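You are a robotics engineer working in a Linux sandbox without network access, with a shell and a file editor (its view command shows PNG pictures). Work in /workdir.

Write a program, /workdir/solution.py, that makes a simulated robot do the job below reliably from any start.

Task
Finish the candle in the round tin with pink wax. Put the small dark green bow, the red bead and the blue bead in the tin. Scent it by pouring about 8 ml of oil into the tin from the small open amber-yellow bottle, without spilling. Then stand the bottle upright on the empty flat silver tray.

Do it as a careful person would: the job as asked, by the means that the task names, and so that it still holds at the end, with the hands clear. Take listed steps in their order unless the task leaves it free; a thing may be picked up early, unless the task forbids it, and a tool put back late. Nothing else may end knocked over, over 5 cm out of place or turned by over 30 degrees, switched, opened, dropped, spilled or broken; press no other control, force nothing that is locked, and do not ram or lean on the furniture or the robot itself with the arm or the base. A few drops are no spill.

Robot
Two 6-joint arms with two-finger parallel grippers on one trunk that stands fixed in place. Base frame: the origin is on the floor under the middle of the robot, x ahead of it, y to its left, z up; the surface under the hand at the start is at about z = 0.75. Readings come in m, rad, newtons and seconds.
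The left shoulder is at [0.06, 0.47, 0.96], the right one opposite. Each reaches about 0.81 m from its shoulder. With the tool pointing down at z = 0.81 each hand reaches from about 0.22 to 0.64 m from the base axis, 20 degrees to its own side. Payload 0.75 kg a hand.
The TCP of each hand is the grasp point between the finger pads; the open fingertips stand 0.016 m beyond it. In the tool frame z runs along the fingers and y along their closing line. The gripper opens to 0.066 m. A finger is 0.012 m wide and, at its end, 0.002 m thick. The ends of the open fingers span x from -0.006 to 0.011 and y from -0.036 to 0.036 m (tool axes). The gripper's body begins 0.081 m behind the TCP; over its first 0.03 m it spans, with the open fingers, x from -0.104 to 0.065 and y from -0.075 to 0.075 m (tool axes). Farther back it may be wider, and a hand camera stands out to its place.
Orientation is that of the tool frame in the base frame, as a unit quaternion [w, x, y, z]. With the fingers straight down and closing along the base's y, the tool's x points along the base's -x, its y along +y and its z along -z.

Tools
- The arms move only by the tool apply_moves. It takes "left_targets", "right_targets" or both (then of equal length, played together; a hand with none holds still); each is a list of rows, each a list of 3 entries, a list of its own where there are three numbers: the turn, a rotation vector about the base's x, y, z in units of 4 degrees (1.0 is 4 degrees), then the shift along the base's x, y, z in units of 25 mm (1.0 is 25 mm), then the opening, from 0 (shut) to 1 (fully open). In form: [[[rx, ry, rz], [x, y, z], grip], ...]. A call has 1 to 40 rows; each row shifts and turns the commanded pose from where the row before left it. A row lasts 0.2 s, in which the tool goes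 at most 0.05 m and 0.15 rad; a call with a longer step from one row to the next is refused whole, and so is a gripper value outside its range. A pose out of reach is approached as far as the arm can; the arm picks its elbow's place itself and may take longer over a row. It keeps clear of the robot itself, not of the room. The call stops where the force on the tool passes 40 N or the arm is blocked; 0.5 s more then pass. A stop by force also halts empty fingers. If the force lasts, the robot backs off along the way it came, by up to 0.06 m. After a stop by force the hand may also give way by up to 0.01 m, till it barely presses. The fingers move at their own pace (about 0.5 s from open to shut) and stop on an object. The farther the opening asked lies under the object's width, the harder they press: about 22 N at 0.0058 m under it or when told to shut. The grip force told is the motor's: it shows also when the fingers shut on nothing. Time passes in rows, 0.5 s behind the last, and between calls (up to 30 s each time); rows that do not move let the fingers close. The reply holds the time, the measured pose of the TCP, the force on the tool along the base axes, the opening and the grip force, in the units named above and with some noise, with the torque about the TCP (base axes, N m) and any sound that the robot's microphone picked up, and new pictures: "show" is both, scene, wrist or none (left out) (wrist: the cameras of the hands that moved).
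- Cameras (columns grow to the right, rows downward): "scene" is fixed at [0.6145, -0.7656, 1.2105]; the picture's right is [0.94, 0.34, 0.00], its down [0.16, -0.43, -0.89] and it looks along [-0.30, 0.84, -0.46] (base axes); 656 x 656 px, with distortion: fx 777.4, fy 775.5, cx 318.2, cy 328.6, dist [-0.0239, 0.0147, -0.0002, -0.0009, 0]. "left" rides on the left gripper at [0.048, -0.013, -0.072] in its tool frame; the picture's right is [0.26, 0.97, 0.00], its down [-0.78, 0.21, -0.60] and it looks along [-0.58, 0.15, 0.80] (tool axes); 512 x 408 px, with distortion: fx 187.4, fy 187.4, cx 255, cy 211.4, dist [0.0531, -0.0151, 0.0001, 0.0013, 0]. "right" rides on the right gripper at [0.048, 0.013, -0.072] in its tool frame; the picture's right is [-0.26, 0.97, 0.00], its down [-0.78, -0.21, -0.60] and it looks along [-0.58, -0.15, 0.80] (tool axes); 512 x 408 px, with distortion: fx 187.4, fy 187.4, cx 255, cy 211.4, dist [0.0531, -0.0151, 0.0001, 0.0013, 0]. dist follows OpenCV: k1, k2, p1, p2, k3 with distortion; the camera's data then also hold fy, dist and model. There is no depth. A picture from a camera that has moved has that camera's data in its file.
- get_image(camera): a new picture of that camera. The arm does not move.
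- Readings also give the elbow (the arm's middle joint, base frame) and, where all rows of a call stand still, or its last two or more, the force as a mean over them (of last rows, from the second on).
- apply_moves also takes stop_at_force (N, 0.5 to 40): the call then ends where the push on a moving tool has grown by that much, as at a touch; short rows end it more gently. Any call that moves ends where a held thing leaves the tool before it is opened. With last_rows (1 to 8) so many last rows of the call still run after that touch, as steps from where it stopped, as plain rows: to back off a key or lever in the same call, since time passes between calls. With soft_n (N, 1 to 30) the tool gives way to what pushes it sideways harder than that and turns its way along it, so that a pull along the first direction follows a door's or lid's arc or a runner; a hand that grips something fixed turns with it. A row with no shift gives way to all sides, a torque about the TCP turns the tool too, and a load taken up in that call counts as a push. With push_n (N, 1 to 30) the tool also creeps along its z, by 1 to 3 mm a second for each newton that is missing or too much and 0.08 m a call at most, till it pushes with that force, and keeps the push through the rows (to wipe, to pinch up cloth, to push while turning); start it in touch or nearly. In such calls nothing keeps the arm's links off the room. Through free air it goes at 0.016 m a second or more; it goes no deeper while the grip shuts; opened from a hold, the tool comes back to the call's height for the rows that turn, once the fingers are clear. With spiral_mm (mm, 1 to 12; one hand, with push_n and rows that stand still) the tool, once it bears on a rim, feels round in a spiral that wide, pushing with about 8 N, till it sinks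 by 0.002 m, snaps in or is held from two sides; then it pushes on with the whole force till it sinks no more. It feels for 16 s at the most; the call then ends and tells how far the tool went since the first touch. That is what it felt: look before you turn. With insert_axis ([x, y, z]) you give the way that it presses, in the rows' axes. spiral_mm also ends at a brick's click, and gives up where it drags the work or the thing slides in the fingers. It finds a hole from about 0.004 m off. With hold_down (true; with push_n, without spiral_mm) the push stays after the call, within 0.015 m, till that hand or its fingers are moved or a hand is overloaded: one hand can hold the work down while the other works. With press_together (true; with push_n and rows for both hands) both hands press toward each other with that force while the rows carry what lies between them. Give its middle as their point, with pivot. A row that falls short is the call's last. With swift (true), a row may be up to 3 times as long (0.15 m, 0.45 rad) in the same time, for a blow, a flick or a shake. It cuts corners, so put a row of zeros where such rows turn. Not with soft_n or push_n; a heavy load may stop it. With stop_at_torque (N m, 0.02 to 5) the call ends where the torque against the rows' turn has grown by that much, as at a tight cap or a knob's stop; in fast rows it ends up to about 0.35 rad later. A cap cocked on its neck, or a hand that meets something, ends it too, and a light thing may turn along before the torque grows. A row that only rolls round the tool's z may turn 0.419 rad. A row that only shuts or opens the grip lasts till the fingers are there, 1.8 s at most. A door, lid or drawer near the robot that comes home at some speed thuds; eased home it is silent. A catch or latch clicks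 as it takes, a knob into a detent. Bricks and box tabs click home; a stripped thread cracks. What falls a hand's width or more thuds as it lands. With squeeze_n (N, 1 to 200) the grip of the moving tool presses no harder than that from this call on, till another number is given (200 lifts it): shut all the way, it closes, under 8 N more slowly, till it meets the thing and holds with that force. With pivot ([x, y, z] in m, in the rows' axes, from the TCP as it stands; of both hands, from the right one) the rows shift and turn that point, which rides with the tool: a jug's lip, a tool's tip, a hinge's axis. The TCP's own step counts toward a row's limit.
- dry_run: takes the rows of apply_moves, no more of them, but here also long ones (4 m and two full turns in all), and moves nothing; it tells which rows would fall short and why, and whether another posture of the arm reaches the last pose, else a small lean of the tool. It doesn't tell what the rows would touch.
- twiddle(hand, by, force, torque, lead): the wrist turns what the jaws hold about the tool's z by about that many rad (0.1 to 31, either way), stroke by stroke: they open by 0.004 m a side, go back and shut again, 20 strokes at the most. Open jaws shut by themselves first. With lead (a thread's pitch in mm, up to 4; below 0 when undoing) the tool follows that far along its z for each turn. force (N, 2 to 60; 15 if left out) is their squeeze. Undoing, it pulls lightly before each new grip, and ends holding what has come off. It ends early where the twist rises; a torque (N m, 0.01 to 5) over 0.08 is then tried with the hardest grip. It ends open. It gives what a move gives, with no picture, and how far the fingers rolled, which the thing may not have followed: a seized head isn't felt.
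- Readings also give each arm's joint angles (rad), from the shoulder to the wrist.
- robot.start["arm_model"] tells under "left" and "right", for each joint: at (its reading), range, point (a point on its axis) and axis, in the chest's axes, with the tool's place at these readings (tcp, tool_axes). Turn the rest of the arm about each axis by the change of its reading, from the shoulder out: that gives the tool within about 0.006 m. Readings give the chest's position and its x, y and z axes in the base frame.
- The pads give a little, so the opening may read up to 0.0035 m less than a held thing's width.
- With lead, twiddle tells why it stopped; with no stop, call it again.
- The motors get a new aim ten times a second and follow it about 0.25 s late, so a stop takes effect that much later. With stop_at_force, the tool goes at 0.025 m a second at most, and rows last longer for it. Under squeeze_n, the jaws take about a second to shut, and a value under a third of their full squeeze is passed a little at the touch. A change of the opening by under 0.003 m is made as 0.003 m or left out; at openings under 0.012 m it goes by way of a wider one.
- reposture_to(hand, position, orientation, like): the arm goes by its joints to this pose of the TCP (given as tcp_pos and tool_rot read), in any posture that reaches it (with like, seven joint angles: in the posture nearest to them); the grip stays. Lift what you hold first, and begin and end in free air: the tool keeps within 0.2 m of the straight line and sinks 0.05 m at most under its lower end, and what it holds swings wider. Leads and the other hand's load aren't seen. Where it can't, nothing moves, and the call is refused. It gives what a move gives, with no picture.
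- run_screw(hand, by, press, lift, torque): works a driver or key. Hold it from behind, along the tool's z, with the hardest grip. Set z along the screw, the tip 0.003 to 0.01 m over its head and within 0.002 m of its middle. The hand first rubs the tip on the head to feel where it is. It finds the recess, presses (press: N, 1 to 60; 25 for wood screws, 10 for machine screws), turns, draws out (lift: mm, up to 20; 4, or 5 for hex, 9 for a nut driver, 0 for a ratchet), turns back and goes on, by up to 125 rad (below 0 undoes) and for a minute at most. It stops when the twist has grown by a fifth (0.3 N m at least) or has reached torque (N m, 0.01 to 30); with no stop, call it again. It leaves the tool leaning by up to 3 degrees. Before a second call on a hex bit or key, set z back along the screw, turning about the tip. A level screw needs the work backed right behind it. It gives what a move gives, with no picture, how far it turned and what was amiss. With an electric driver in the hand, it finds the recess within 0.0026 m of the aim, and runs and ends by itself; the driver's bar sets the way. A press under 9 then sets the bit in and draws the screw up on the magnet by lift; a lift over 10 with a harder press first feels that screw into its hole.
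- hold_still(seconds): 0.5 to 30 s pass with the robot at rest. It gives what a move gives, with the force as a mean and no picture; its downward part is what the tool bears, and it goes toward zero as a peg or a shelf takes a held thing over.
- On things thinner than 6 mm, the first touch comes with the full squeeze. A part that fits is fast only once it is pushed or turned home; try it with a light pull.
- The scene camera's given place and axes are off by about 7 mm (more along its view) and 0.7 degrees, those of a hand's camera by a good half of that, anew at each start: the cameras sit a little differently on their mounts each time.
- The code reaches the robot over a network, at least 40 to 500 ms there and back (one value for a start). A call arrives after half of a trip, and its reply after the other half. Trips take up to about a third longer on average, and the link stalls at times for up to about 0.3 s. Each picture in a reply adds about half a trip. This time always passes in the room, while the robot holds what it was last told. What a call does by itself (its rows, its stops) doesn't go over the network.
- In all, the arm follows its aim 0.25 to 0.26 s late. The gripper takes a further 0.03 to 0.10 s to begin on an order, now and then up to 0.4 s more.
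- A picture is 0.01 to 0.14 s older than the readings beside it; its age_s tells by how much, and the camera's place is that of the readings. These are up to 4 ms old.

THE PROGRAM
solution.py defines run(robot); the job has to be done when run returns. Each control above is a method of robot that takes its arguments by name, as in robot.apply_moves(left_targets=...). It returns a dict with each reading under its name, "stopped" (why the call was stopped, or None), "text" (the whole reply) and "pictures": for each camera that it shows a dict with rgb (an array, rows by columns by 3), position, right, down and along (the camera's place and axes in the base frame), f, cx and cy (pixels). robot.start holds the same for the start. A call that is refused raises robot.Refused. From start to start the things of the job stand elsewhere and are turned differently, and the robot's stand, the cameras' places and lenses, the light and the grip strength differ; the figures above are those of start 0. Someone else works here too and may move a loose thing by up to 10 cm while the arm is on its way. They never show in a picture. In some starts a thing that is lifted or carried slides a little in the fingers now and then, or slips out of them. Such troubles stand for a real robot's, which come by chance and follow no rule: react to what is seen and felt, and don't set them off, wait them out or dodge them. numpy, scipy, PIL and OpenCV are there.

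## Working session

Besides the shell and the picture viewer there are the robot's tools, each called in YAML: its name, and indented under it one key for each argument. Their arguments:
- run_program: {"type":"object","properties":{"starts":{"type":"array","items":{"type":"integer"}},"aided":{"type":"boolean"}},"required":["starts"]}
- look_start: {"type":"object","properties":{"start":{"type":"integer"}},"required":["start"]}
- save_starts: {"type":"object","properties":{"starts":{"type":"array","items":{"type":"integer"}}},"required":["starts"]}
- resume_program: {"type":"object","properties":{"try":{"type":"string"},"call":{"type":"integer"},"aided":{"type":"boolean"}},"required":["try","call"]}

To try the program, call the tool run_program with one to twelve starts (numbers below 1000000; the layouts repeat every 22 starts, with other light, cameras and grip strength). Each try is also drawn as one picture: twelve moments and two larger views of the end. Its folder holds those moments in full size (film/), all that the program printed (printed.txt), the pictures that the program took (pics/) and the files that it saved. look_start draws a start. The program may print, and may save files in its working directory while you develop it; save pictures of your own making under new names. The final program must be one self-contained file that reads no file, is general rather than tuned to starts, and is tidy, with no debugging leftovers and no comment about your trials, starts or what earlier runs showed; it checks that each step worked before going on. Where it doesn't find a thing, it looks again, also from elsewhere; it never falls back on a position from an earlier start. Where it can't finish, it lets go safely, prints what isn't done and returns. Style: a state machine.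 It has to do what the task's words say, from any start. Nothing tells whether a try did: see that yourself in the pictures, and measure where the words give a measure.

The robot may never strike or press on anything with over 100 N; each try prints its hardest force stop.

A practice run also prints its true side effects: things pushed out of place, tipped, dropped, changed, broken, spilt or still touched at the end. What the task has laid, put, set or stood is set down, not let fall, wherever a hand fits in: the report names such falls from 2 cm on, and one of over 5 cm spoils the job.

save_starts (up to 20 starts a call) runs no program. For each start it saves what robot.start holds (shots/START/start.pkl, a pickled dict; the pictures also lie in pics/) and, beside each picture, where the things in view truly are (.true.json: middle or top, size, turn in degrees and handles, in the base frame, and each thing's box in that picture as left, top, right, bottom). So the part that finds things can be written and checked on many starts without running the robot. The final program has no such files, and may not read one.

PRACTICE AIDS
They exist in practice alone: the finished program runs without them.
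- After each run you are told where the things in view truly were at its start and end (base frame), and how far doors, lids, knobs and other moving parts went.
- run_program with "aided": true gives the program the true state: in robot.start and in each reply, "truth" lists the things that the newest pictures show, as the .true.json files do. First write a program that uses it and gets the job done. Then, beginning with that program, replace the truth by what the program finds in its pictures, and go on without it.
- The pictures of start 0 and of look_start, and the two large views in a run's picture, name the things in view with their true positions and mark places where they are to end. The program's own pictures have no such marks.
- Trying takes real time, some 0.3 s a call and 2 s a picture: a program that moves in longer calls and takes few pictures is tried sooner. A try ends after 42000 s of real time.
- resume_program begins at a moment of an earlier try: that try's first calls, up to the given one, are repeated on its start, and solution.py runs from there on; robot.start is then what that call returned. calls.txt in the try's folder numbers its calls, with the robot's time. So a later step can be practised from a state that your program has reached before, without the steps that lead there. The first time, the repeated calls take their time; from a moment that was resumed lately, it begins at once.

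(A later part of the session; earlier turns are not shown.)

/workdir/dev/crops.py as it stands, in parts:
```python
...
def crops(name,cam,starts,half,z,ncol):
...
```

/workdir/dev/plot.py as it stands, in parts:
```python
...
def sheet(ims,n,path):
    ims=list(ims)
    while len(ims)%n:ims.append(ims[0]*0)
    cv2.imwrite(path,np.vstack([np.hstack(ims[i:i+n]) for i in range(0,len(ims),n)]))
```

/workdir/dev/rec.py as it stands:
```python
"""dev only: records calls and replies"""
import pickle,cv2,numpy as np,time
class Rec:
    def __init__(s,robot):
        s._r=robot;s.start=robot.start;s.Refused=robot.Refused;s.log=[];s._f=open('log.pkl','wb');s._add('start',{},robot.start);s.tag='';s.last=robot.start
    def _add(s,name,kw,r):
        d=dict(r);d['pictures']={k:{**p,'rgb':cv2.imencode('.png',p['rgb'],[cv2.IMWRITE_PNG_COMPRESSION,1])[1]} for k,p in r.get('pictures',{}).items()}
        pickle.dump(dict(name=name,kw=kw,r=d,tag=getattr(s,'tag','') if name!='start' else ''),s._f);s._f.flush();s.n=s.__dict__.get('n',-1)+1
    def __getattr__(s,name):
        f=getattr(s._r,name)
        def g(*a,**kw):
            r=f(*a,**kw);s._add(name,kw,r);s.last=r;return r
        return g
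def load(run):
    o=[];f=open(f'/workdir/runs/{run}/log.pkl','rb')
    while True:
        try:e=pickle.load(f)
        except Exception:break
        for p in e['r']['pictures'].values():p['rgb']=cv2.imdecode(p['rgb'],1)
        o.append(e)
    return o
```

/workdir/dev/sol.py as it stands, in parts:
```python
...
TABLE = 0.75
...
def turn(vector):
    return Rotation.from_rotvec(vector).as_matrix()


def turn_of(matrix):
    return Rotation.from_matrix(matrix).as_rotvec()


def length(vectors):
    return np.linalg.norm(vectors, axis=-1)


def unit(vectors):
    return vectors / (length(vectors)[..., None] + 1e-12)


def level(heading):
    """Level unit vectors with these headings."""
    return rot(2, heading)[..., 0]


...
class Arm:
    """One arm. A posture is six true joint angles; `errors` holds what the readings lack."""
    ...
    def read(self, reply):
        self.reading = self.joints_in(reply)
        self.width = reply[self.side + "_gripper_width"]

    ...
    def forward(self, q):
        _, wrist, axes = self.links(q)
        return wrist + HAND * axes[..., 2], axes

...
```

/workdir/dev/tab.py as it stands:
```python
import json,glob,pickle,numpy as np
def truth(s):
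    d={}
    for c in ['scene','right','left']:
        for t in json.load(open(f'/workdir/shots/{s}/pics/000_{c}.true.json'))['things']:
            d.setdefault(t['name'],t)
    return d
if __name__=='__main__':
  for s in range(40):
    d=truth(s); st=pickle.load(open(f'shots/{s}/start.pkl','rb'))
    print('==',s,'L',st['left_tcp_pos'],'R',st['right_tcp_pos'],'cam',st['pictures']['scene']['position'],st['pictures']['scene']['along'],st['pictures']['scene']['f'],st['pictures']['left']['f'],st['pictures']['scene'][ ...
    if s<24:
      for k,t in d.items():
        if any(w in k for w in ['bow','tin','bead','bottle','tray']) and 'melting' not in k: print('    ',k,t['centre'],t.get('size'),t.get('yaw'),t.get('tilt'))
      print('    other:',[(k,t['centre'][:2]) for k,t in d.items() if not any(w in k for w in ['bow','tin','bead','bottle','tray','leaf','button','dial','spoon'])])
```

```bash
cd /workdir; cat > dev/v1.py <<'E'
import sys;sys.path.insert(0,'dev')
from rec import *
from sol import *
import glob,os
np.set_printoptions(precision=2,suppress=True,linewidth=190)
for run in ('008_start20','008_start26','008_start28'):
    L=load(run)
    for e in L[-3:]:
        r=e['r']
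        if 'right_tcp_pos' in r:print(run,np.array(r['right_tcp_pos']),np.array(r['right_joint angles']),r['right_ft_force'],r['right_ft_torque'],r['stopped'] and r['stopped'][:20],len(e['kw']['right_targets']))
T={}
for run in sorted(glob.glob('runs/008*')):
    L=load(os.path.basename(run))
    for i,e in enumerate(L[1:]):
        if e['name']=='apply_moves' and not e['r']['stopped']:
            s='right' if 'right_targets' in e['kw'] else 'left';r=e['r'];T.setdefault(i,[]).append((r[s+'_joint angles'][3],np.linalg.norm(r[s+'_ft_force']),*r[s+'_ft_force']))
for i,v in T.items():v=np.array(v);print(i,v[:,0].mean().round(2),v[:,1].mean().round(1),v[:,1].max().round(1),v[:,2:].mean(0))
E
python dev/v1.py
```

```text
008_start20 [ 0.55 -0.2   0.96] [ 0.34  0.94  0.    0.5   0.52  1.8  -1.65] [-31.8, -10.4, -6.3] [0.02, -0.36, -0.17] None 20
008_start20 [ 0.55 -0.2   0.95] [ 0.41  0.87  0.    0.59  0.27  1.72 -1.12] [3.3, 1.4, 0.8] [-0.11, 0.05, -0.02] stopped in row 8 (ri 13
008_start26 [ 0.55 -0.2   0.96] [ 0.33  0.93  0.    0.51  0.52  1.79 -1.66] [-33.1, -10.6, -7.3] [0.05, -0.33, -0.25] None 20
008_start26 [ 0.55 -0.2   0.95] [ 0.36  0.92  0.    0.53  0.44  1.77 -1.49] [-24.1, -8.0, -6.5] [0.03, -0.36, -0.21] stopped in row 4 (ri 13
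008_start28 [ 0.55 -0.2   0.96] [ 0.33  0.94  0.    0.49  0.53  1.8  -1.65] [-30.6, -10.0, -5.4] [-0.01, -0.24, -0.19] None 20
008_start28 [ 0.55 -0.2   0.95] [ 0.35  0.92  0.    0.53  0.46  1.77 -1.52] [-8.9, -2.8, -1.0] [-0.03, -0.2, -0.12] stopped in row 4 (ri 13
0 2.14 13.3 14.6 [12.17  1.88  4.98]
1 0.87 23.6 31.7 [-15.67   6.76  -2.96]
3 1.11 25.7 28.6 [ 19.89 -15.92   3.06]
5 1.12 12.6 25.1 [ 1.18 -1.59 -4.47]
7 0.71 28.9 34.5 [-14.32  23.88  -6.71]
9 1.74 17.5 19.3 [ 12.67 -11.92  -1.56]
11 0.5 30.0 37.1 [-23.88  17.08  -3.3 ]
13 0.73 31.6 34.8 [ 11.33 -29.27   3.31]
15 2.17 14.0 16.3 [  8.73 -10.83   0.83]
17 2.13 8.6 10.1 [ 2.89 -1.21 -7.21]
18 1.92 13.6 15.1 [-9.12 -9.92 -1.61]
20 0.87 28.3 30.9 [-22.68 -16.1   -5.13]
22 0.72 22.1 30.6 [-10.08 -16.6   -3.43]
24 1.45 20.6 22.7 [11.03 17.3   1.8 ]
26 0.5 33.2 35.5 [-30.96 -10.17  -6.17]
28 0.66 27.5 36.9 [24.11 12.53  2.68]
30 2.1 15.1 16.3 [14.82  2.72 -0.8 ]
32 1.61 17.2 18.8 [-14.8   -7.52  -4.22]
34 2.13 12.6 13.6 [12.1   2.18  2.64]
```

```bash
cd /workdir; cat > dev/v1.py <<'E'
import sys;sys.path.insert(0,'dev')
import pickle,json,cv2,numpy as np
from plot import *
np.set_printoptions(precision=2,suppress=True,linewidth=190)
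print(json.load(open('shots/0/pics/000_right.true.json'))['things'][0])
def wood(rgb):
    f=rgb.reshape(-1,3)[::7].astype(float)+1;k=(f[:,0]>1.05*f[:,1])&(f[:,1]>1.25*f[:,2])&(f[:,0]>60)&(f[:,0]<1.6*f[:,1]);return np.median(f[k],0),k.mean()
S={};Ws=[];crops={}
for s in range(40):
    st=pickle.load(open(f'shots/{s}/start.pkl','rb'))
    for c in('scene','left','right'):
        rgb=st['pictures'][c]['rgb'];W,fr=wood(rgb);Ws.append(np.r_[W,fr])
        for t in json.load(open(f'shots/{s}/pics/000_{c}.true.json'))['things']:
            n=t['name']
            if n not in('green resin bow','candle tin','red glass bead','blue glass bead','white glass bead','yellow fragrance oil bottle','yellow fragrance oil bottle cap','cooling tray'):continue
            b=[v for k,v in t.items() if 'box' in k][0];x,y=int((b[0]+b[2])/2),int((b[1]+b[3])/2)
            if not(3<x<rgb.shape[1]-3 and 3<y<rgb.shape[0]-3):continue
            v=np.log((rgb[y-1:y+2,x-1:x+2].reshape(-1,3).mean(0)+8)/(W+8));S.setdefault(n,[]).append([v[0]-v[1],v[2]-v[1],v[1]])
            r=int(max(b[2]-b[0],b[3]-b[1])*.8)+2;crops.setdefault(n,[]).append(cv2.resize(cv2.getRectSubPix(rgb,(2*r,2*r),(x,y))[...,::-1],(50,50),interpolation=cv2.INTER_CUBIC))
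Ws=np.array(Ws);print(np.percentile(Ws,[0,10,50,90,100],axis=0),np.percentile(Ws[:,[0,2]]/Ws[:,1:2],[0,10,50,90,100],axis=0).T)
for n,v in S.items():print(n,len(v),*np.percentile(v,[5,25,50,75,95],axis=0).T)
sheet([im for n in crops for im in (crops[n]*2)[:60]],30,'viz/a.png')
E
python dev/v1.py
```

```text
{'name': 'green resin bow', 'centre': [0.488, -0.269, 0.752], 'size': [0.02, 0.012, 0.005], 'yaw': -41.0, 'tilt': 0, 'foot_top_z': [0.75, 0.755], 'box': [300, 136, 310, 148]}Traceback (most recent call last):
  File "/workdir/dev/v1.py", line 16, in <module>
    b=[v for k,v in t.items() if 'box' in k][0];x,y=int((b[0]+b[2])/2),int((b[1]+b[3])/2)
      ~~~~~~~~~~~~~~~~~~~~~~~~~~~~~~~~~~~~~~^^^
IndexError: list index out of range
```

View /workdir/viz/a.png

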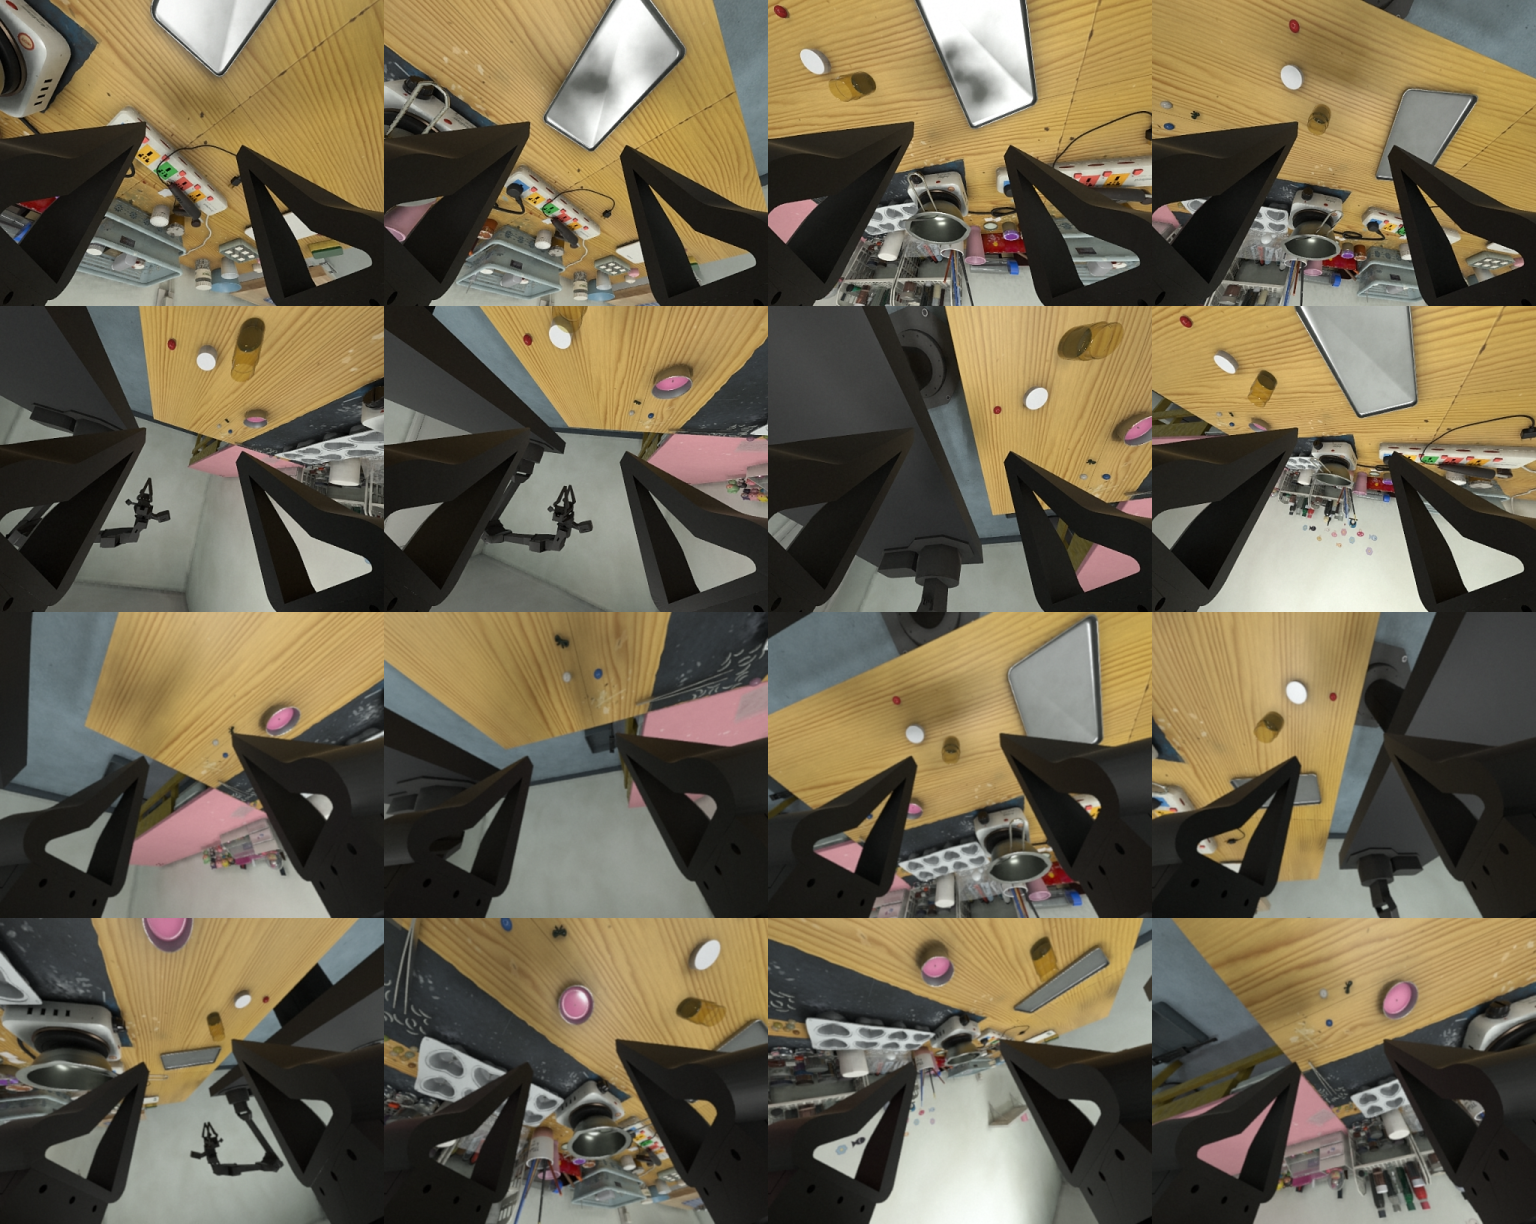

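```bash
cd /workdir; sed -i "s/            b=\[v for k,v in t.items() if 'box' in k\]\[0\];/            if 'box' not in t:continue\n            b=t['box'];/" dev/v1.py; python dev/v1.py
```

```text
{'name': 'green resin bow', 'centre': [0.488, -0.269, 0.752], 'size': [0.02, 0.012, 0.005], 'yaw': -41.0, 'tilt': 0, 'foot_top_z': [0.75, 0.755], 'box': [300, 136, 310, 148]}
[[153.   129.    71.     0.18]
 [165.   138.    81.     0.25]
 [182.   153.    93.     0.35]
 [205.   168.1  105.1    0.45]
 [228.   186.   119.     0.51]] [[1.09 1.15 1.19 1.24 1.3 ]
 [0.54 0.56 0.61 0.65 0.68]]
green resin bow 100 [-0.26 -0.21 -0.16 -0.1  -0.04] [0.02 0.09 0.17 0.23 0.29] [-1.31 -1.16 -1.05 -0.91 -0.57]
candle tin 96 [0.02 0.24 0.28 0.3  0.32] [0.49 0.62 0.66 0.7  0.75] [-0.44 -0.19 -0.15 -0.12 -0.05]
red glass bead 97 [0.58 0.66 0.71 0.81 0.99] [0.35 0.39 0.42 0.47 0.5 ] [-1.55 -1.13 -0.99 -0.9  -0.81]
blue glass bead 90 [-0.56 -0.5  -0.46 -0.39 -0.25] [0.59 0.72 0.78 0.83 0.87] [-1.   -0.71 -0.64 -0.58 -0.46]
yellow fragrance oil bottle 103 [-0.05 -0.01  0.03  0.09  0.12] [-0.56 -0.43 -0.19 -0.09  0.11] [-0.88 -0.75 -0.54 -0.36 -0.27]
cooling tray 100 [-0.22 -0.21 -0.2  -0.19 -0.16] [0.38 0.42 0.45 0.49 0.52] [-0.43 -0.23 -0.14  0.11  0.36]
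white glass bead 106 [-0.17 -0.16 -0.15 -0.14 -0.12] [0.33 0.35 0.38 0.43 0.46] [-0.27 -0.04 -0.    0.03  0.06]
yellow fragrance oil bottle cap 113 [-0.2  -0.19 -0.19 -0.18 -0.14] [0.38 0.43 0.46 0.51 0.53] [0.1  0.33 0.36 0.38 0.43]
```

View /workdir/viz/a.png

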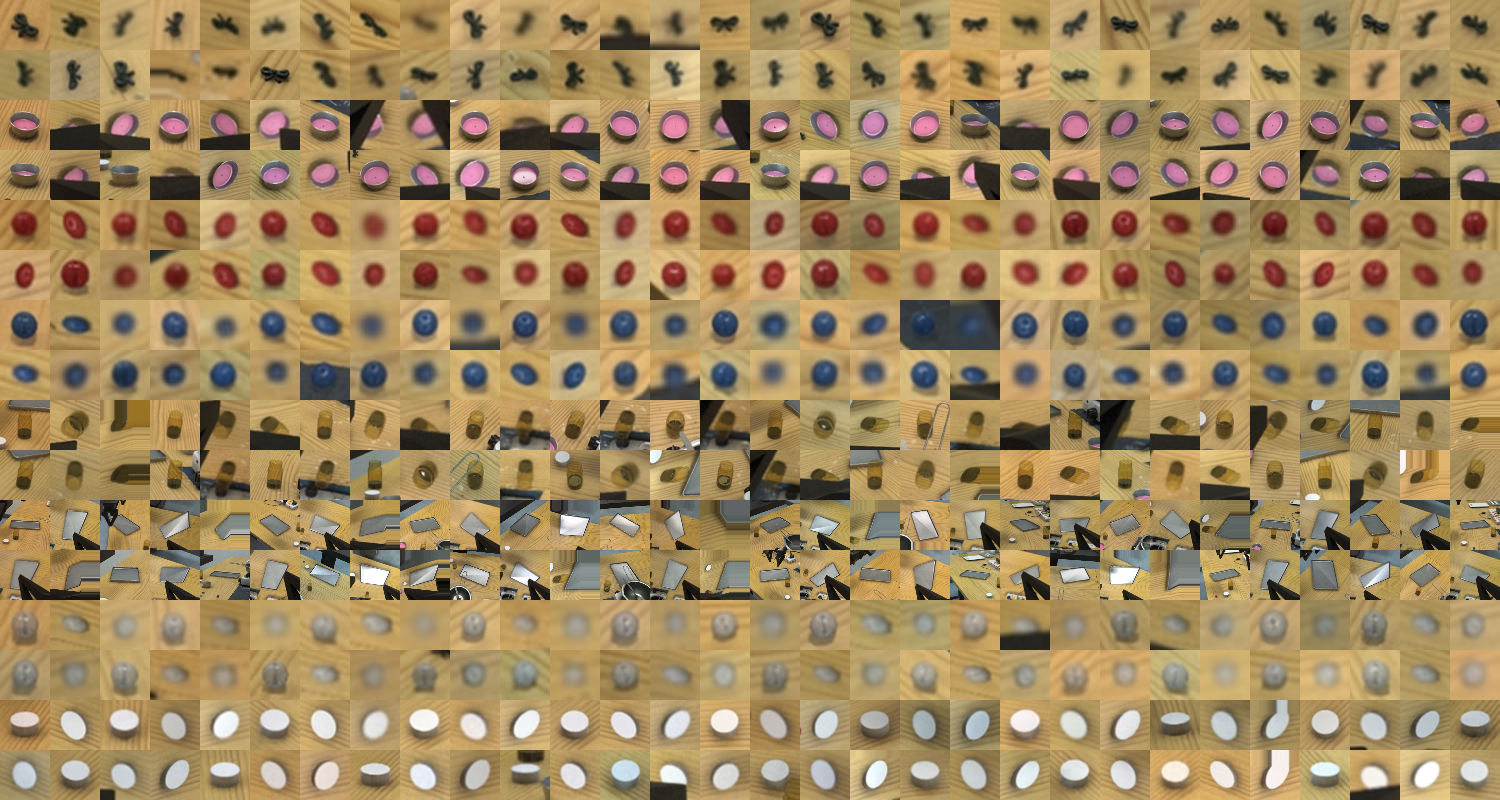

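```bash
cd /workdir; cat > dev/v1.py <<'E'
import sys;sys.path.insert(0,'dev')
from rec import *
np.set_printoptions(precision=2,suppress=True,linewidth=190)
def wood(rgb):
    f=rgb.reshape(-1,3)[::7].astype(float)+1;k=(f[:,0]>1.05*f[:,1])&(f[:,1]>1.25*f[:,2])&(f[:,0]>60)&(f[:,0]<1.6*f[:,1]);w=np.median(f[k],0);return w[1],w[0]/w[1],w[2]/w[1],rgb[330:400,10:80].mean()
for run in('008_start3','008_start13','008_start31'):
    L=load(run)
    for s in('left','right'):print(np.array([wood(e['r']['pictures'][s]['rgb']) for e in L if s in e['r']['pictures']]).T)
L=pickle.load(open('runs/006_start22/log.pkl','rb'));print(np.array([wood(e['r']['pictures']['right']['rgb']) for e in L if 'right' in e['r']['pictures']]).T[:,::2])
E
python dev/v1.py
```

```text
[[157.   152.   159.   175.   166.   172.   169.   166.   179.  ]
 [  1.25   1.25   1.24   1.25   1.23   1.24   1.25   1.23   1.24]
 [  0.57   0.55   0.57   0.58   0.57   0.59   0.58   0.61   0.58]
 [ 52.49  57.85  59.92  51.4   46.64  47.23  41.54  41.52  71.57]]
[[161.   152.   138.   161.   170.   167.   164.   173.   159.  ]
 [  1.19   1.2    1.2    1.19   1.19   1.19   1.19   1.2    1.19]
 [  0.63   0.61   0.59   0.6    0.63   0.65   0.64   0.61   0.65]
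 [ 22.29  21.51  25.26  24.04  17.66  21.4   20.58  20.99  23.28]]
[[162.   138.   150.   152.   164.   160.   149.   155.   166.  ]
 [  1.19   1.2    1.19   1.2    1.19   1.19   1.2    1.18   1.19]
 [  0.61   0.59   0.62   0.6    0.62   0.62   0.62   0.65   0.6 ]
 [ 31.53  25.85  26.79  27.6   29.63  28.53  22.68  21.35  36.  ]]
[[138.   133.   131.   140.   141.   139.   142.   151.   129.  ]
 [  1.22   1.23   1.24   1.23   1.23   1.22   1.23   1.23   1.23]
 [  0.62   0.61   0.59   0.59   0.62   0.63   0.61   0.6    0.62]
 [ 34.58  30.41  31.49  34.57  27.42  37.12  29.65  36.54  34.04]]
[[173.   143.   158.   159.   154.   169.   162.   151.   161.  ]
 [  1.24   1.24   1.24   1.24   1.23   1.24   1.24   1.23   1.24]
 [  0.56   0.55   0.56   0.57   0.56   0.59   0.57   0.6    0.57]
 [ 53.12  62.27  67.    54.35  36.49  53.41  47.56  42.84  69.59]]
[[153.   149.   131.   157.   165.   164.   133.   163.   152.  ]
 [  1.18   1.19   1.2    1.19   1.18   1.18   1.19   1.18   1.2 ]
 [  0.63   0.62   0.6    0.59   0.62   0.65   0.63   0.6    0.64]
 [ 37.5   38.92  29.44  39.5   32.7   40.86  28.34  39.03  40.45]]
[[157.   125.   149.   153.   158.   161.   164.   156.   152.   149.   151.   153.   152.   141.   157.   152.   147.   122.  ]
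 [  1.27   1.26   1.27   1.27   1.27   1.29   1.28   1.28   1.27   1.28   1.27   1.27   1.27   1.27   1.27   1.27   1.27   1.28]
 [  0.61   0.6    0.6    0.62   0.63   0.65   0.65   0.65   0.64   0.64   0.64   0.65   0.64   0.63   0.63   0.62   0.62   0.6 ]
 [ 93.8   61.59  25.36  28.5   33.24  37.29  40.04  38.99  38.23  37.02  35.81  35.36  29.91  25.12  29.76  29.12  19.37  55.14]]
```

```bash
cd /workdir; cat > src/c_view.py <<'E'
# ---------------------------------------------------------------------------------------------
# Pictures

WOOD = np.array([0.72, 0.60, 0.37])     # the bench top in balanced colour

# One finger in the tool frame, y counted from its pad: the outline that the hand's camera sees,
# and the corners of a wedge that holds it.
FINGER_OUTLINE = np.array([[13.8, 17, -14.7], [9, 0, 15.3], [-1, 0, 15.3], [-12.8, 3.4, -14.7]]) * 1e-3
FINGER_WEDGE = np.array([[10, 0, 16], [-2, 0, 16], [15, 19, -15], [14, 0, -15], [-14, 0, -15], [-14, 19, -15],
                         [20, 30, -40], [20, 0, -40], [-28, 0, -40], [-28, 30, -40], [-32, 0, -60]]) * 1e-3


def white_balance(rgb):
    """The gains that give the bench top its proper colour."""
    r, g, b = pixels = rgb.reshape(-1, 3)[::7].T + 1.0
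    wooden = (r > 1.05 * g) & (r < 1.6 * g) & (g > 1.25 * b) & (r > 60)
    return WOOD / np.median(pixels[:, wooden], axis=1) if wooden.mean() > 0.02 else np.full(3, 1 / 255)


def sample(image, pixels):
    """Picture values at pixel positions of any shape."""
    flat = pixels.reshape(-1, 2).astype(np.float32)
    padded = np.vstack([flat, np.zeros((-len(flat) % 1024, 2), np.float32)]).reshape(-1, 1024, 2)
    values = cv2.remap(image, padded, None, cv2.INTER_LINEAR, borderMode=cv2.BORDER_REPLICATE)
    return values.reshape((-1,) + image.shape[2:])[:len(flat)].reshape(pixels.shape[:-1] + image.shape[2:])


def search(score, start, spread, rounds=8, count=600):
    """The values near `start` with the best score (cross-entropy method), and that score."""
    random = np.random.default_rng(0)
    middle, spread = np.array(start, float), np.array(spread, float)
    for step in range(rounds):
        trials = middle + spread * random.standard_normal((count, len(middle)))
        scores = score(trials, 1 - step / (rounds - 1))
        best = trials[np.argsort(-scores)[:count // 25]]
        middle, spread = best.mean(0), 0.8 * best.std(0) + 0.25 * spread
    return middle, scores.max()


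class View:
    """A picture in balanced colour, with the camera's pose as corrected by `errors`."""

    def __init__(self, picture, gains, errors, arm=None):
        self.colour = cv2.GaussianBlur(picture["rgb"] * gains.astype(np.float32), (0, 0), 0.7)
        self.size = np.array(self.colour.shape[1::-1])
        self.focal = np.array([picture["f"], picture.get("fy", picture["f"])])
        self.centre = np.array([picture["cx"], picture["cy"]])
        self.lens = np.array(picture.get("dist", np.zeros(5)), float)
        self.told_place = np.array(picture["position"], float)
        self.told_axes = turn(turn_of(np.array([picture["right"], picture["down"], picture["along"]]).T))
        self.arm, self.errors = arm, errors
        if arm:
            self.reading, self.width = arm.reading, arm.width
            self.told_tool = arm.forward(arm.reading)
        self.correct(errors)

    def correct(self, errors):
        place, axes, mount = self.told_place, self.told_axes, np.eye(3)
        if self.arm:
            self.tool = tcp, mount = self.arm.forward(self.reading + errors[:6])
            change = mount @ self.told_tool[1].T
            place, axes = tcp + change @ (place - self.told_tool[0]), change @ axes
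        self.place, self.axes = place + mount @ errors[-3:], axes @ turn(errors[-6:-3])

    def project(self, points):
        local = (points - self.place) @ self.axes
        flat = local[..., :2] / np.maximum(local[..., 2:], 1e-3)
        square = np.minimum((flat ** 2).sum(-1, keepdims=True), 3.5)
        k1, k2, p1, p2, _ = self.lens
        bent = flat * (1 + k1 * square + k2 * square ** 2 + 2 * (flat @ [[p2], [p1]])) + square * [p2, p1]
        return bent * self.focal + self.centre

    def rays(self, pixels):
        matrix = np.array([[self.focal[0], 0, self.centre[0]], [0, self.focal[1], self.centre[1]], [0, 0, 1]])
        flat = cv2.undistortPoints(np.array(pixels, float).reshape(-1, 1, 2), matrix, self.lens)[:, 0]
        return unit(np.c_[flat, np.ones(len(flat))] @ self.axes.T).reshape(np.shape(pixels)[:-1] + (3,))

    def at_height(self, pixels, z):
        """Where the pixels' rays come down to the height z."""
        rays = self.rays(pixels)
        return self.place + rays * ((z - self.place[2]) / np.minimum(rays[..., 2], -1e-3))[..., None]

    def from_tool(self, points):
        return self.tool[0] + points @ self.tool[1].T

    def open_pixels(self):
        """Where the picture shows more than its own rim and fingers."""
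        mask = np.zeros(self.colour.shape[:2], np.uint8)
        mask[2:-2, 2:-2] = 1
        for side in (1, -1) if self.arm else ():
            wedge = (FINGER_WEDGE + [0, self.width / 2, 0]) * [1, side, 1]
            corners = np.clip(self.project(self.from_tool(wedge)), -2000, 2000)
            corners = np.vstack([corners, [[255 + 900 * side, 400], [255 + 900 * side, 1200]]])
            cv2.fillConvexPoly(mask, cv2.convexHull(corners.astype(np.int32)), 0)
        return mask

    def shows(self, points):
        return sample(self.open_pixels(), self.project(points)) > 0

    def across(self, image, points, tangents, gap):
        """The picture on the left and on the right of lines through points."""
        pixels = self.project(points)
        along = unit(self.project(points + 1e-3 * tangents) - pixels)
        normal = gap * np.stack([along[..., 1], -along[..., 0]], -1)
        return sample(image, pixels + normal), sample(image, pixels - normal)


def mount_shift(views):
    """How far a hand's camera sits off its nominal place, from the outline of the open fingers."""
    view = views[0]
    light = np.log(0.1 + np.percentile([v.colour[..., 0] for v in views], 75, axis=0)).astype(np.float32)
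    share = np.linspace(0.15, 0.85, 8)[:, None, None]
    points, tangents = [], []
    for side in (1, -1):
        corners = view.from_tool((FINGER_OUTLINE + [0, view.width / 2, 0]) * [1, side, 1])
        points.append(corners[:-1] + share * np.diff(corners, axis=0))
        tangents.append(side * unit(np.diff(corners, axis=0)) + 0 * share)
    points, tangents = np.reshape(points, (-1, 3)), np.reshape(tangents, (-1, 3))

    def score(shifts, coarse):
        finger, beyond = view.across(light, points - (shifts @ view.tool[1].T)[:, None], tangents, 1 + 2 * coarse)
        return np.tanh((beyond - finger) / 0.8).mean(1)

    return view.errors[-3:] + search(score, np.zeros(3), np.full(3, 0.005), 10, 1500)[0]


E
cat > src/d_blobs.py <<'E'
# ---------------------------------------------------------------------------------------------
# Small things, found by their colour

BOW, RED_BEAD, BLUE_BEAD, TIN, CAP, PALE_BEAD = "green bow", "red bead", "blue bead", "tin", "cap", "pale bead"


@dataclass
class Kind:
    colour: object      # how well balanced r, g, b match it; 1 is the edge of the thing
    eye: float          # height of what that colour shows
    span: tuple         # least and greatest width of that
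    radius: float
    height: float


def ratio(a, b):
    return np.log((a + 0.03) / (b + 0.03))


KINDS = {
    BOW: Kind(lambda r, g, b: np.minimum(ratio(0.6, r) / 0.45, (ratio(g, b) + 0.15) / 0.15),
              0.003, (0.007, 0.021), 0.011, 0.005),
    RED_BEAD: Kind(lambda r, g, b: np.minimum(ratio(r, g) / 0.5, ratio(r, b) / 0.4), 0.0065, (0.008, 0.018), 0.0065, 0.013),
    BLUE_BEAD: Kind(lambda r, g, b: ratio(b, r) / 0.36, 0.0065, (0.005, 0.018), 0.0065, 0.013),
    TIN: Kind(lambda r, g, b: np.minimum(np.minimum(ratio(r, g) / 0.22, ratio(b, g) / 0.05), r / 0.5),
              0.018, (0.022, 0.06), 0.029, 0.026),
    CAP: Kind(lambda r, g, b: np.minimum(b / 0.6, 0.2 / (np.abs(ratio(r, b)) + 1e-3)), 0.015, (0.018, 0.043), 0.018, 0.015),
    PALE_BEAD: Kind(lambda r, g, b: np.minimum(0.3 / (np.abs(ratio(r, b)) + 1e-3), b / 0.4),
                    0.0065, (0.007, 0.017), 0.0065, 0.013),
}


@dataclass
class Sighting:
    view: View
    pixel: np.ndarray
    place: np.ndarray
    heading: float      # of its long side
    on_wood: float      # the share of its surroundings that is bare bench


def woodiness(colour):
    r, g, b = np.moveaxis(colour, -1, 0)
    return (np.abs(ratio(r, g) - 0.19) < 0.13) & (np.abs(ratio(g, b) - 0.47) < 0.25) & (r > 0.3)


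def sightings(view, name, floor=TABLE):
    """The patches in a picture that have the colour and the size of a thing lying at the height `floor`."""
    kind, free = KINDS[name], view.open_pixels()
    mask = (kind.colour(*np.moveaxis(view.colour, -1, 0)) > 1).astype(np.uint8)
    found = []
    for contour in cv2.findContours(mask, cv2.RETR_LIST, cv2.CHAIN_APPROX_NONE)[0]:
        if len(contour) < 6 or cv2.contourArea(contour, True) > 0 or not free[contour[:, 0, 1], contour[:, 0, 0]].all():
            continue
        patch = cv2.fillPoly(np.zeros_like(mask), [contour if name == BOW else cv2.convexHull(contour)], 1)
        pixels = np.argwhere(patch)[:, ::-1]
        rays, points = view.rays(pixels), view.at_height(pixels, floor + kind.eye)
        distance = length(points - view.place)
        areas = (rays @ view.axes[:, 2]) ** 3 * distance ** 2 / view.focal.prod()
        if distance.max() > 2.6 * view.focal[0] / 1000:
            continue
        if "bead" in name:
            place = view.at_height(view.project(view.place + (areas / distance ** 2) @ rays * 1e3), floor + kind.eye)
        else:
            areas = areas / -rays[:, 2]
            place = areas @ points / areas.sum()
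        spread, directions = np.linalg.eigh(np.cov(points[:, :2].T))
        if not kind.span[0] < 2 * math.sqrt(areas.sum() / math.pi) < kind.span[1] or spread[1] > (1.2 * kind.radius) ** 2:
            continue
        ring = place + (kind.radius + 0.012) * level(np.arange(16) * math.pi / 8)
        found.append(Sighting(view, view.project(place), place, math.atan2(*directions[::-1, 1]),
                              woodiness(sample(view.colour, view.project(ring))).mean()))
    return found


E
cat > dev/mk.sh <<'E'
cd /workdir; cat src/*.py > dev/sol.py
E
sh dev/mk.sh
cat > dev/off.py <<'E'
import sys;sys.path.insert(0,'/workdir/dev')
from sol import *
from rec import load
from tab import truth
from plot import sheet
import glob,os,pickle,time
np.set_printoptions(precision=1,suppress=True,linewidth=190)
TN={BOW:'green resin bow',RED_BEAD:'red glass bead',BLUE_BEAD:'blue glass bead',TIN:'candle tin',CAP:'yellow fragrance oil bottle cap',PALE_BEAD:'white glass bead','bottle':'yellow fragrance oil bottle','tray':'cooling tray'}
class Fake:
    def __init__(s,start):s.start=start
def views_of(run,upto=None):
    L=load(run);rb=Fake(L[0]['r']);arms={s:Arm(rb,s) for s in('left','right')};G={k:white_balance(p['rgb']) for k,p in rb.start['pictures'].items()};se=np.zeros(6);V=[]
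    for i,e in enumerate(L[:upto]):
        r=e['r']
        if 'left_joint angles' in r:
            for a in arms.values():a.read(r)
        for k,p in r['pictures'].items():
            v=View(p,G[k],arms[k].errors if k in arms else se,arms.get(k));v.cam=k;v.i=i;v.tag=e['tag'];v.truth=r.get('truth');V.append(v)
    s=int(run.split('start')[1]);T=truth(s%22);T={k:np.array(T[n]['centre']) for k,n in TN.items() if n in T}
    return arms,V,T
RUNS=[os.path.basename(r) for r in sorted(glob.glob('/workdir/runs/00[78]*'))]
E
cat > dev/t1.py <<'E'
from off import *
import collections
for run in RUNS:
    arms,V,T=views_of(run);t=time.time()
    for s,a in arms.items():a.mount=mount_shift([v for v in V if v.arm is a])
    o=[]
    for n in KINDS:
        S=[s for v in V for s in sightings(v,n) if .15<s.place[0]<.72 and abs(s.place[1])<.5];d=np.array([length(s.place[:2]-T[n][:2]) for s in S]);w=np.array([s.on_wood for s in S])
        o.append('%s %d/%d|%d/%d'%(n[:5],((d<.05)&(w>.6)).sum(),(d<.05).sum(),((d>.05)&(w>.6)).sum(),(d>.05).sum()))
    print(run,arms['left'].mount*1e3,arms['right'].mount*1e3,' '.join(o),round(time.time()-t,1))
ims=[]
arms,V,T=views_of(RUNS[2])
col={BOW:(0,255,0),RED_BEAD:(0,0,255),BLUE_BEAD:(255,0,0),TIN:(255,0,255),CAP:(0,255,255),PALE_BEAD:(255,255,0)}
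for v in V:
    if v.arm:
        im=(np.clip(v.colour[...,::-1],0,1)*255).astype(np.uint8);im[v.open_pixels()==0]+=np.uint8([0,40,0])
        for n in KINDS:
            for s in sightings(v,n):cv2.circle(im,tuple(s.pixel.astype(int).tolist()),12,col[n],2 if s.on_wood>.6 else 1)
        ims.append(cv2.resize(im,None,fx=.75,fy=.75,interpolation=cv2.INTER_AREA))
sheet(ims[2:],4,'viz/a.png')
E
python dev/t1.py
```

```text
007_start0 [ 0.8 -1.9  4. ] [ 2.9  2.5 -4.7] green 11/11|8/53 red b 11/11|1/7 blue  6/6|0/18 tin 8/8|0/0 cap 13/13|1/14 pale  10/10|3/32 2.2
008_start12 [ 8.7  0.7 -6.5] [ 3.3 -1.2  0.5] green 6/6|15/42 red b 10/10|0/4 blue  13/13|0/18 tin 8/8|0/0 cap 15/15|0/8 pale  9/9|12/45 2.2
008_start13 [ 5.9 -1.9 -7.4] [-0.1 -4.4 -0.1] green 6/6|15/51 red b 8/8|0/3 blue  9/9|0/16 tin 10/11|0/0 cap 14/14|1/7 pale  8/8|3/27 1.8
008_start15 [-6.5  0.5  2. ] [0.6 0.2 2.8] green 6/6|7/27 red b 13/13|1/1 blue  8/8|0/13 tin 10/10|0/0 cap 12/13|0/6 pale  8/8|1/15 2.7
008_start16 [0.4 2.3 0.6] [ 0.2 -3.  -2.3] green 13/13|22/91 red b 11/11|0/4 blue  0/11|0/10 tin 12/12|0/0 cap 11/11|0/8 pale  10/10|6/68 3.9
008_start20 [ 2.9 -2.6  0.1] [ 2.1 -3.1 -2.8] green 5/5|5/55 red b 9/9|0/0 blue  2/2|0/7 tin 5/6|0/0 cap 10/10|0/2 pale  4/4|2/12 1.5
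008_start26 [-3.2 -1.3  2.8] [ 5.7  2.  -1.2] green 8/8|9/55 red b 9/9|0/5 blue  4/4|0/7 tin 7/7|0/0 cap 11/11|0/2 pale  6/6|2/31 1.4
008_start28 [ 1.2  1.2 -1.9] [ 7.5  2.6 -0.3] green 9/9|22/113 red b 7/7|0/6 blue  8/8|0/9 tin 12/12|0/0 cap 8/8|0/14 pale  9/9|6/49 1.9
008_start3 [ 4.7  2.7 -1.5] [-2.1 -2.  -5.8] green 12/12|14/68 red b 10/10|1/6 blue  6/6|0/8 tin 10/11|0/0 cap 14/14|1/5 pale  8/8|7/56 2.8
008_start31 [-0.1  3.1  0.3] [ 5.8  3.9 -2.4] green 15/15|7/35 red b 9/9|0/6 blue  9/9|0/17 tin 11/11|0/0 cap 15/15|0/13 pale  8/8|2/36 2.5
008_start33 [-3.4 -0.5  3.3] [ 2.4 -0.6  0.3] green 15/15|11/50 red b 8/8|0/2 blue  13/13|0/14 tin 9/9|0/1 cap 11/11|1/8 pale  10/10|9/38 2.1
008_start39 [0.1 2.9 2.7] [ 1.1  1.8 -1.8] green 7/7|17/38 red b 9/9|0/5 blue  8/8|0/16 tin 4/6|0/0 cap 13/13|0/16 pale  8/8|4/32 1.8
008_start8 [-1.8 -4.2  0.2] [-4.7  4.8  2.9] green 5/5|15/46 red b 5/5|1/6 blue  0/6|0/16 tin 6/8|0/0 cap 14/14|0/10 pale  9/9|2/38 2.2
```

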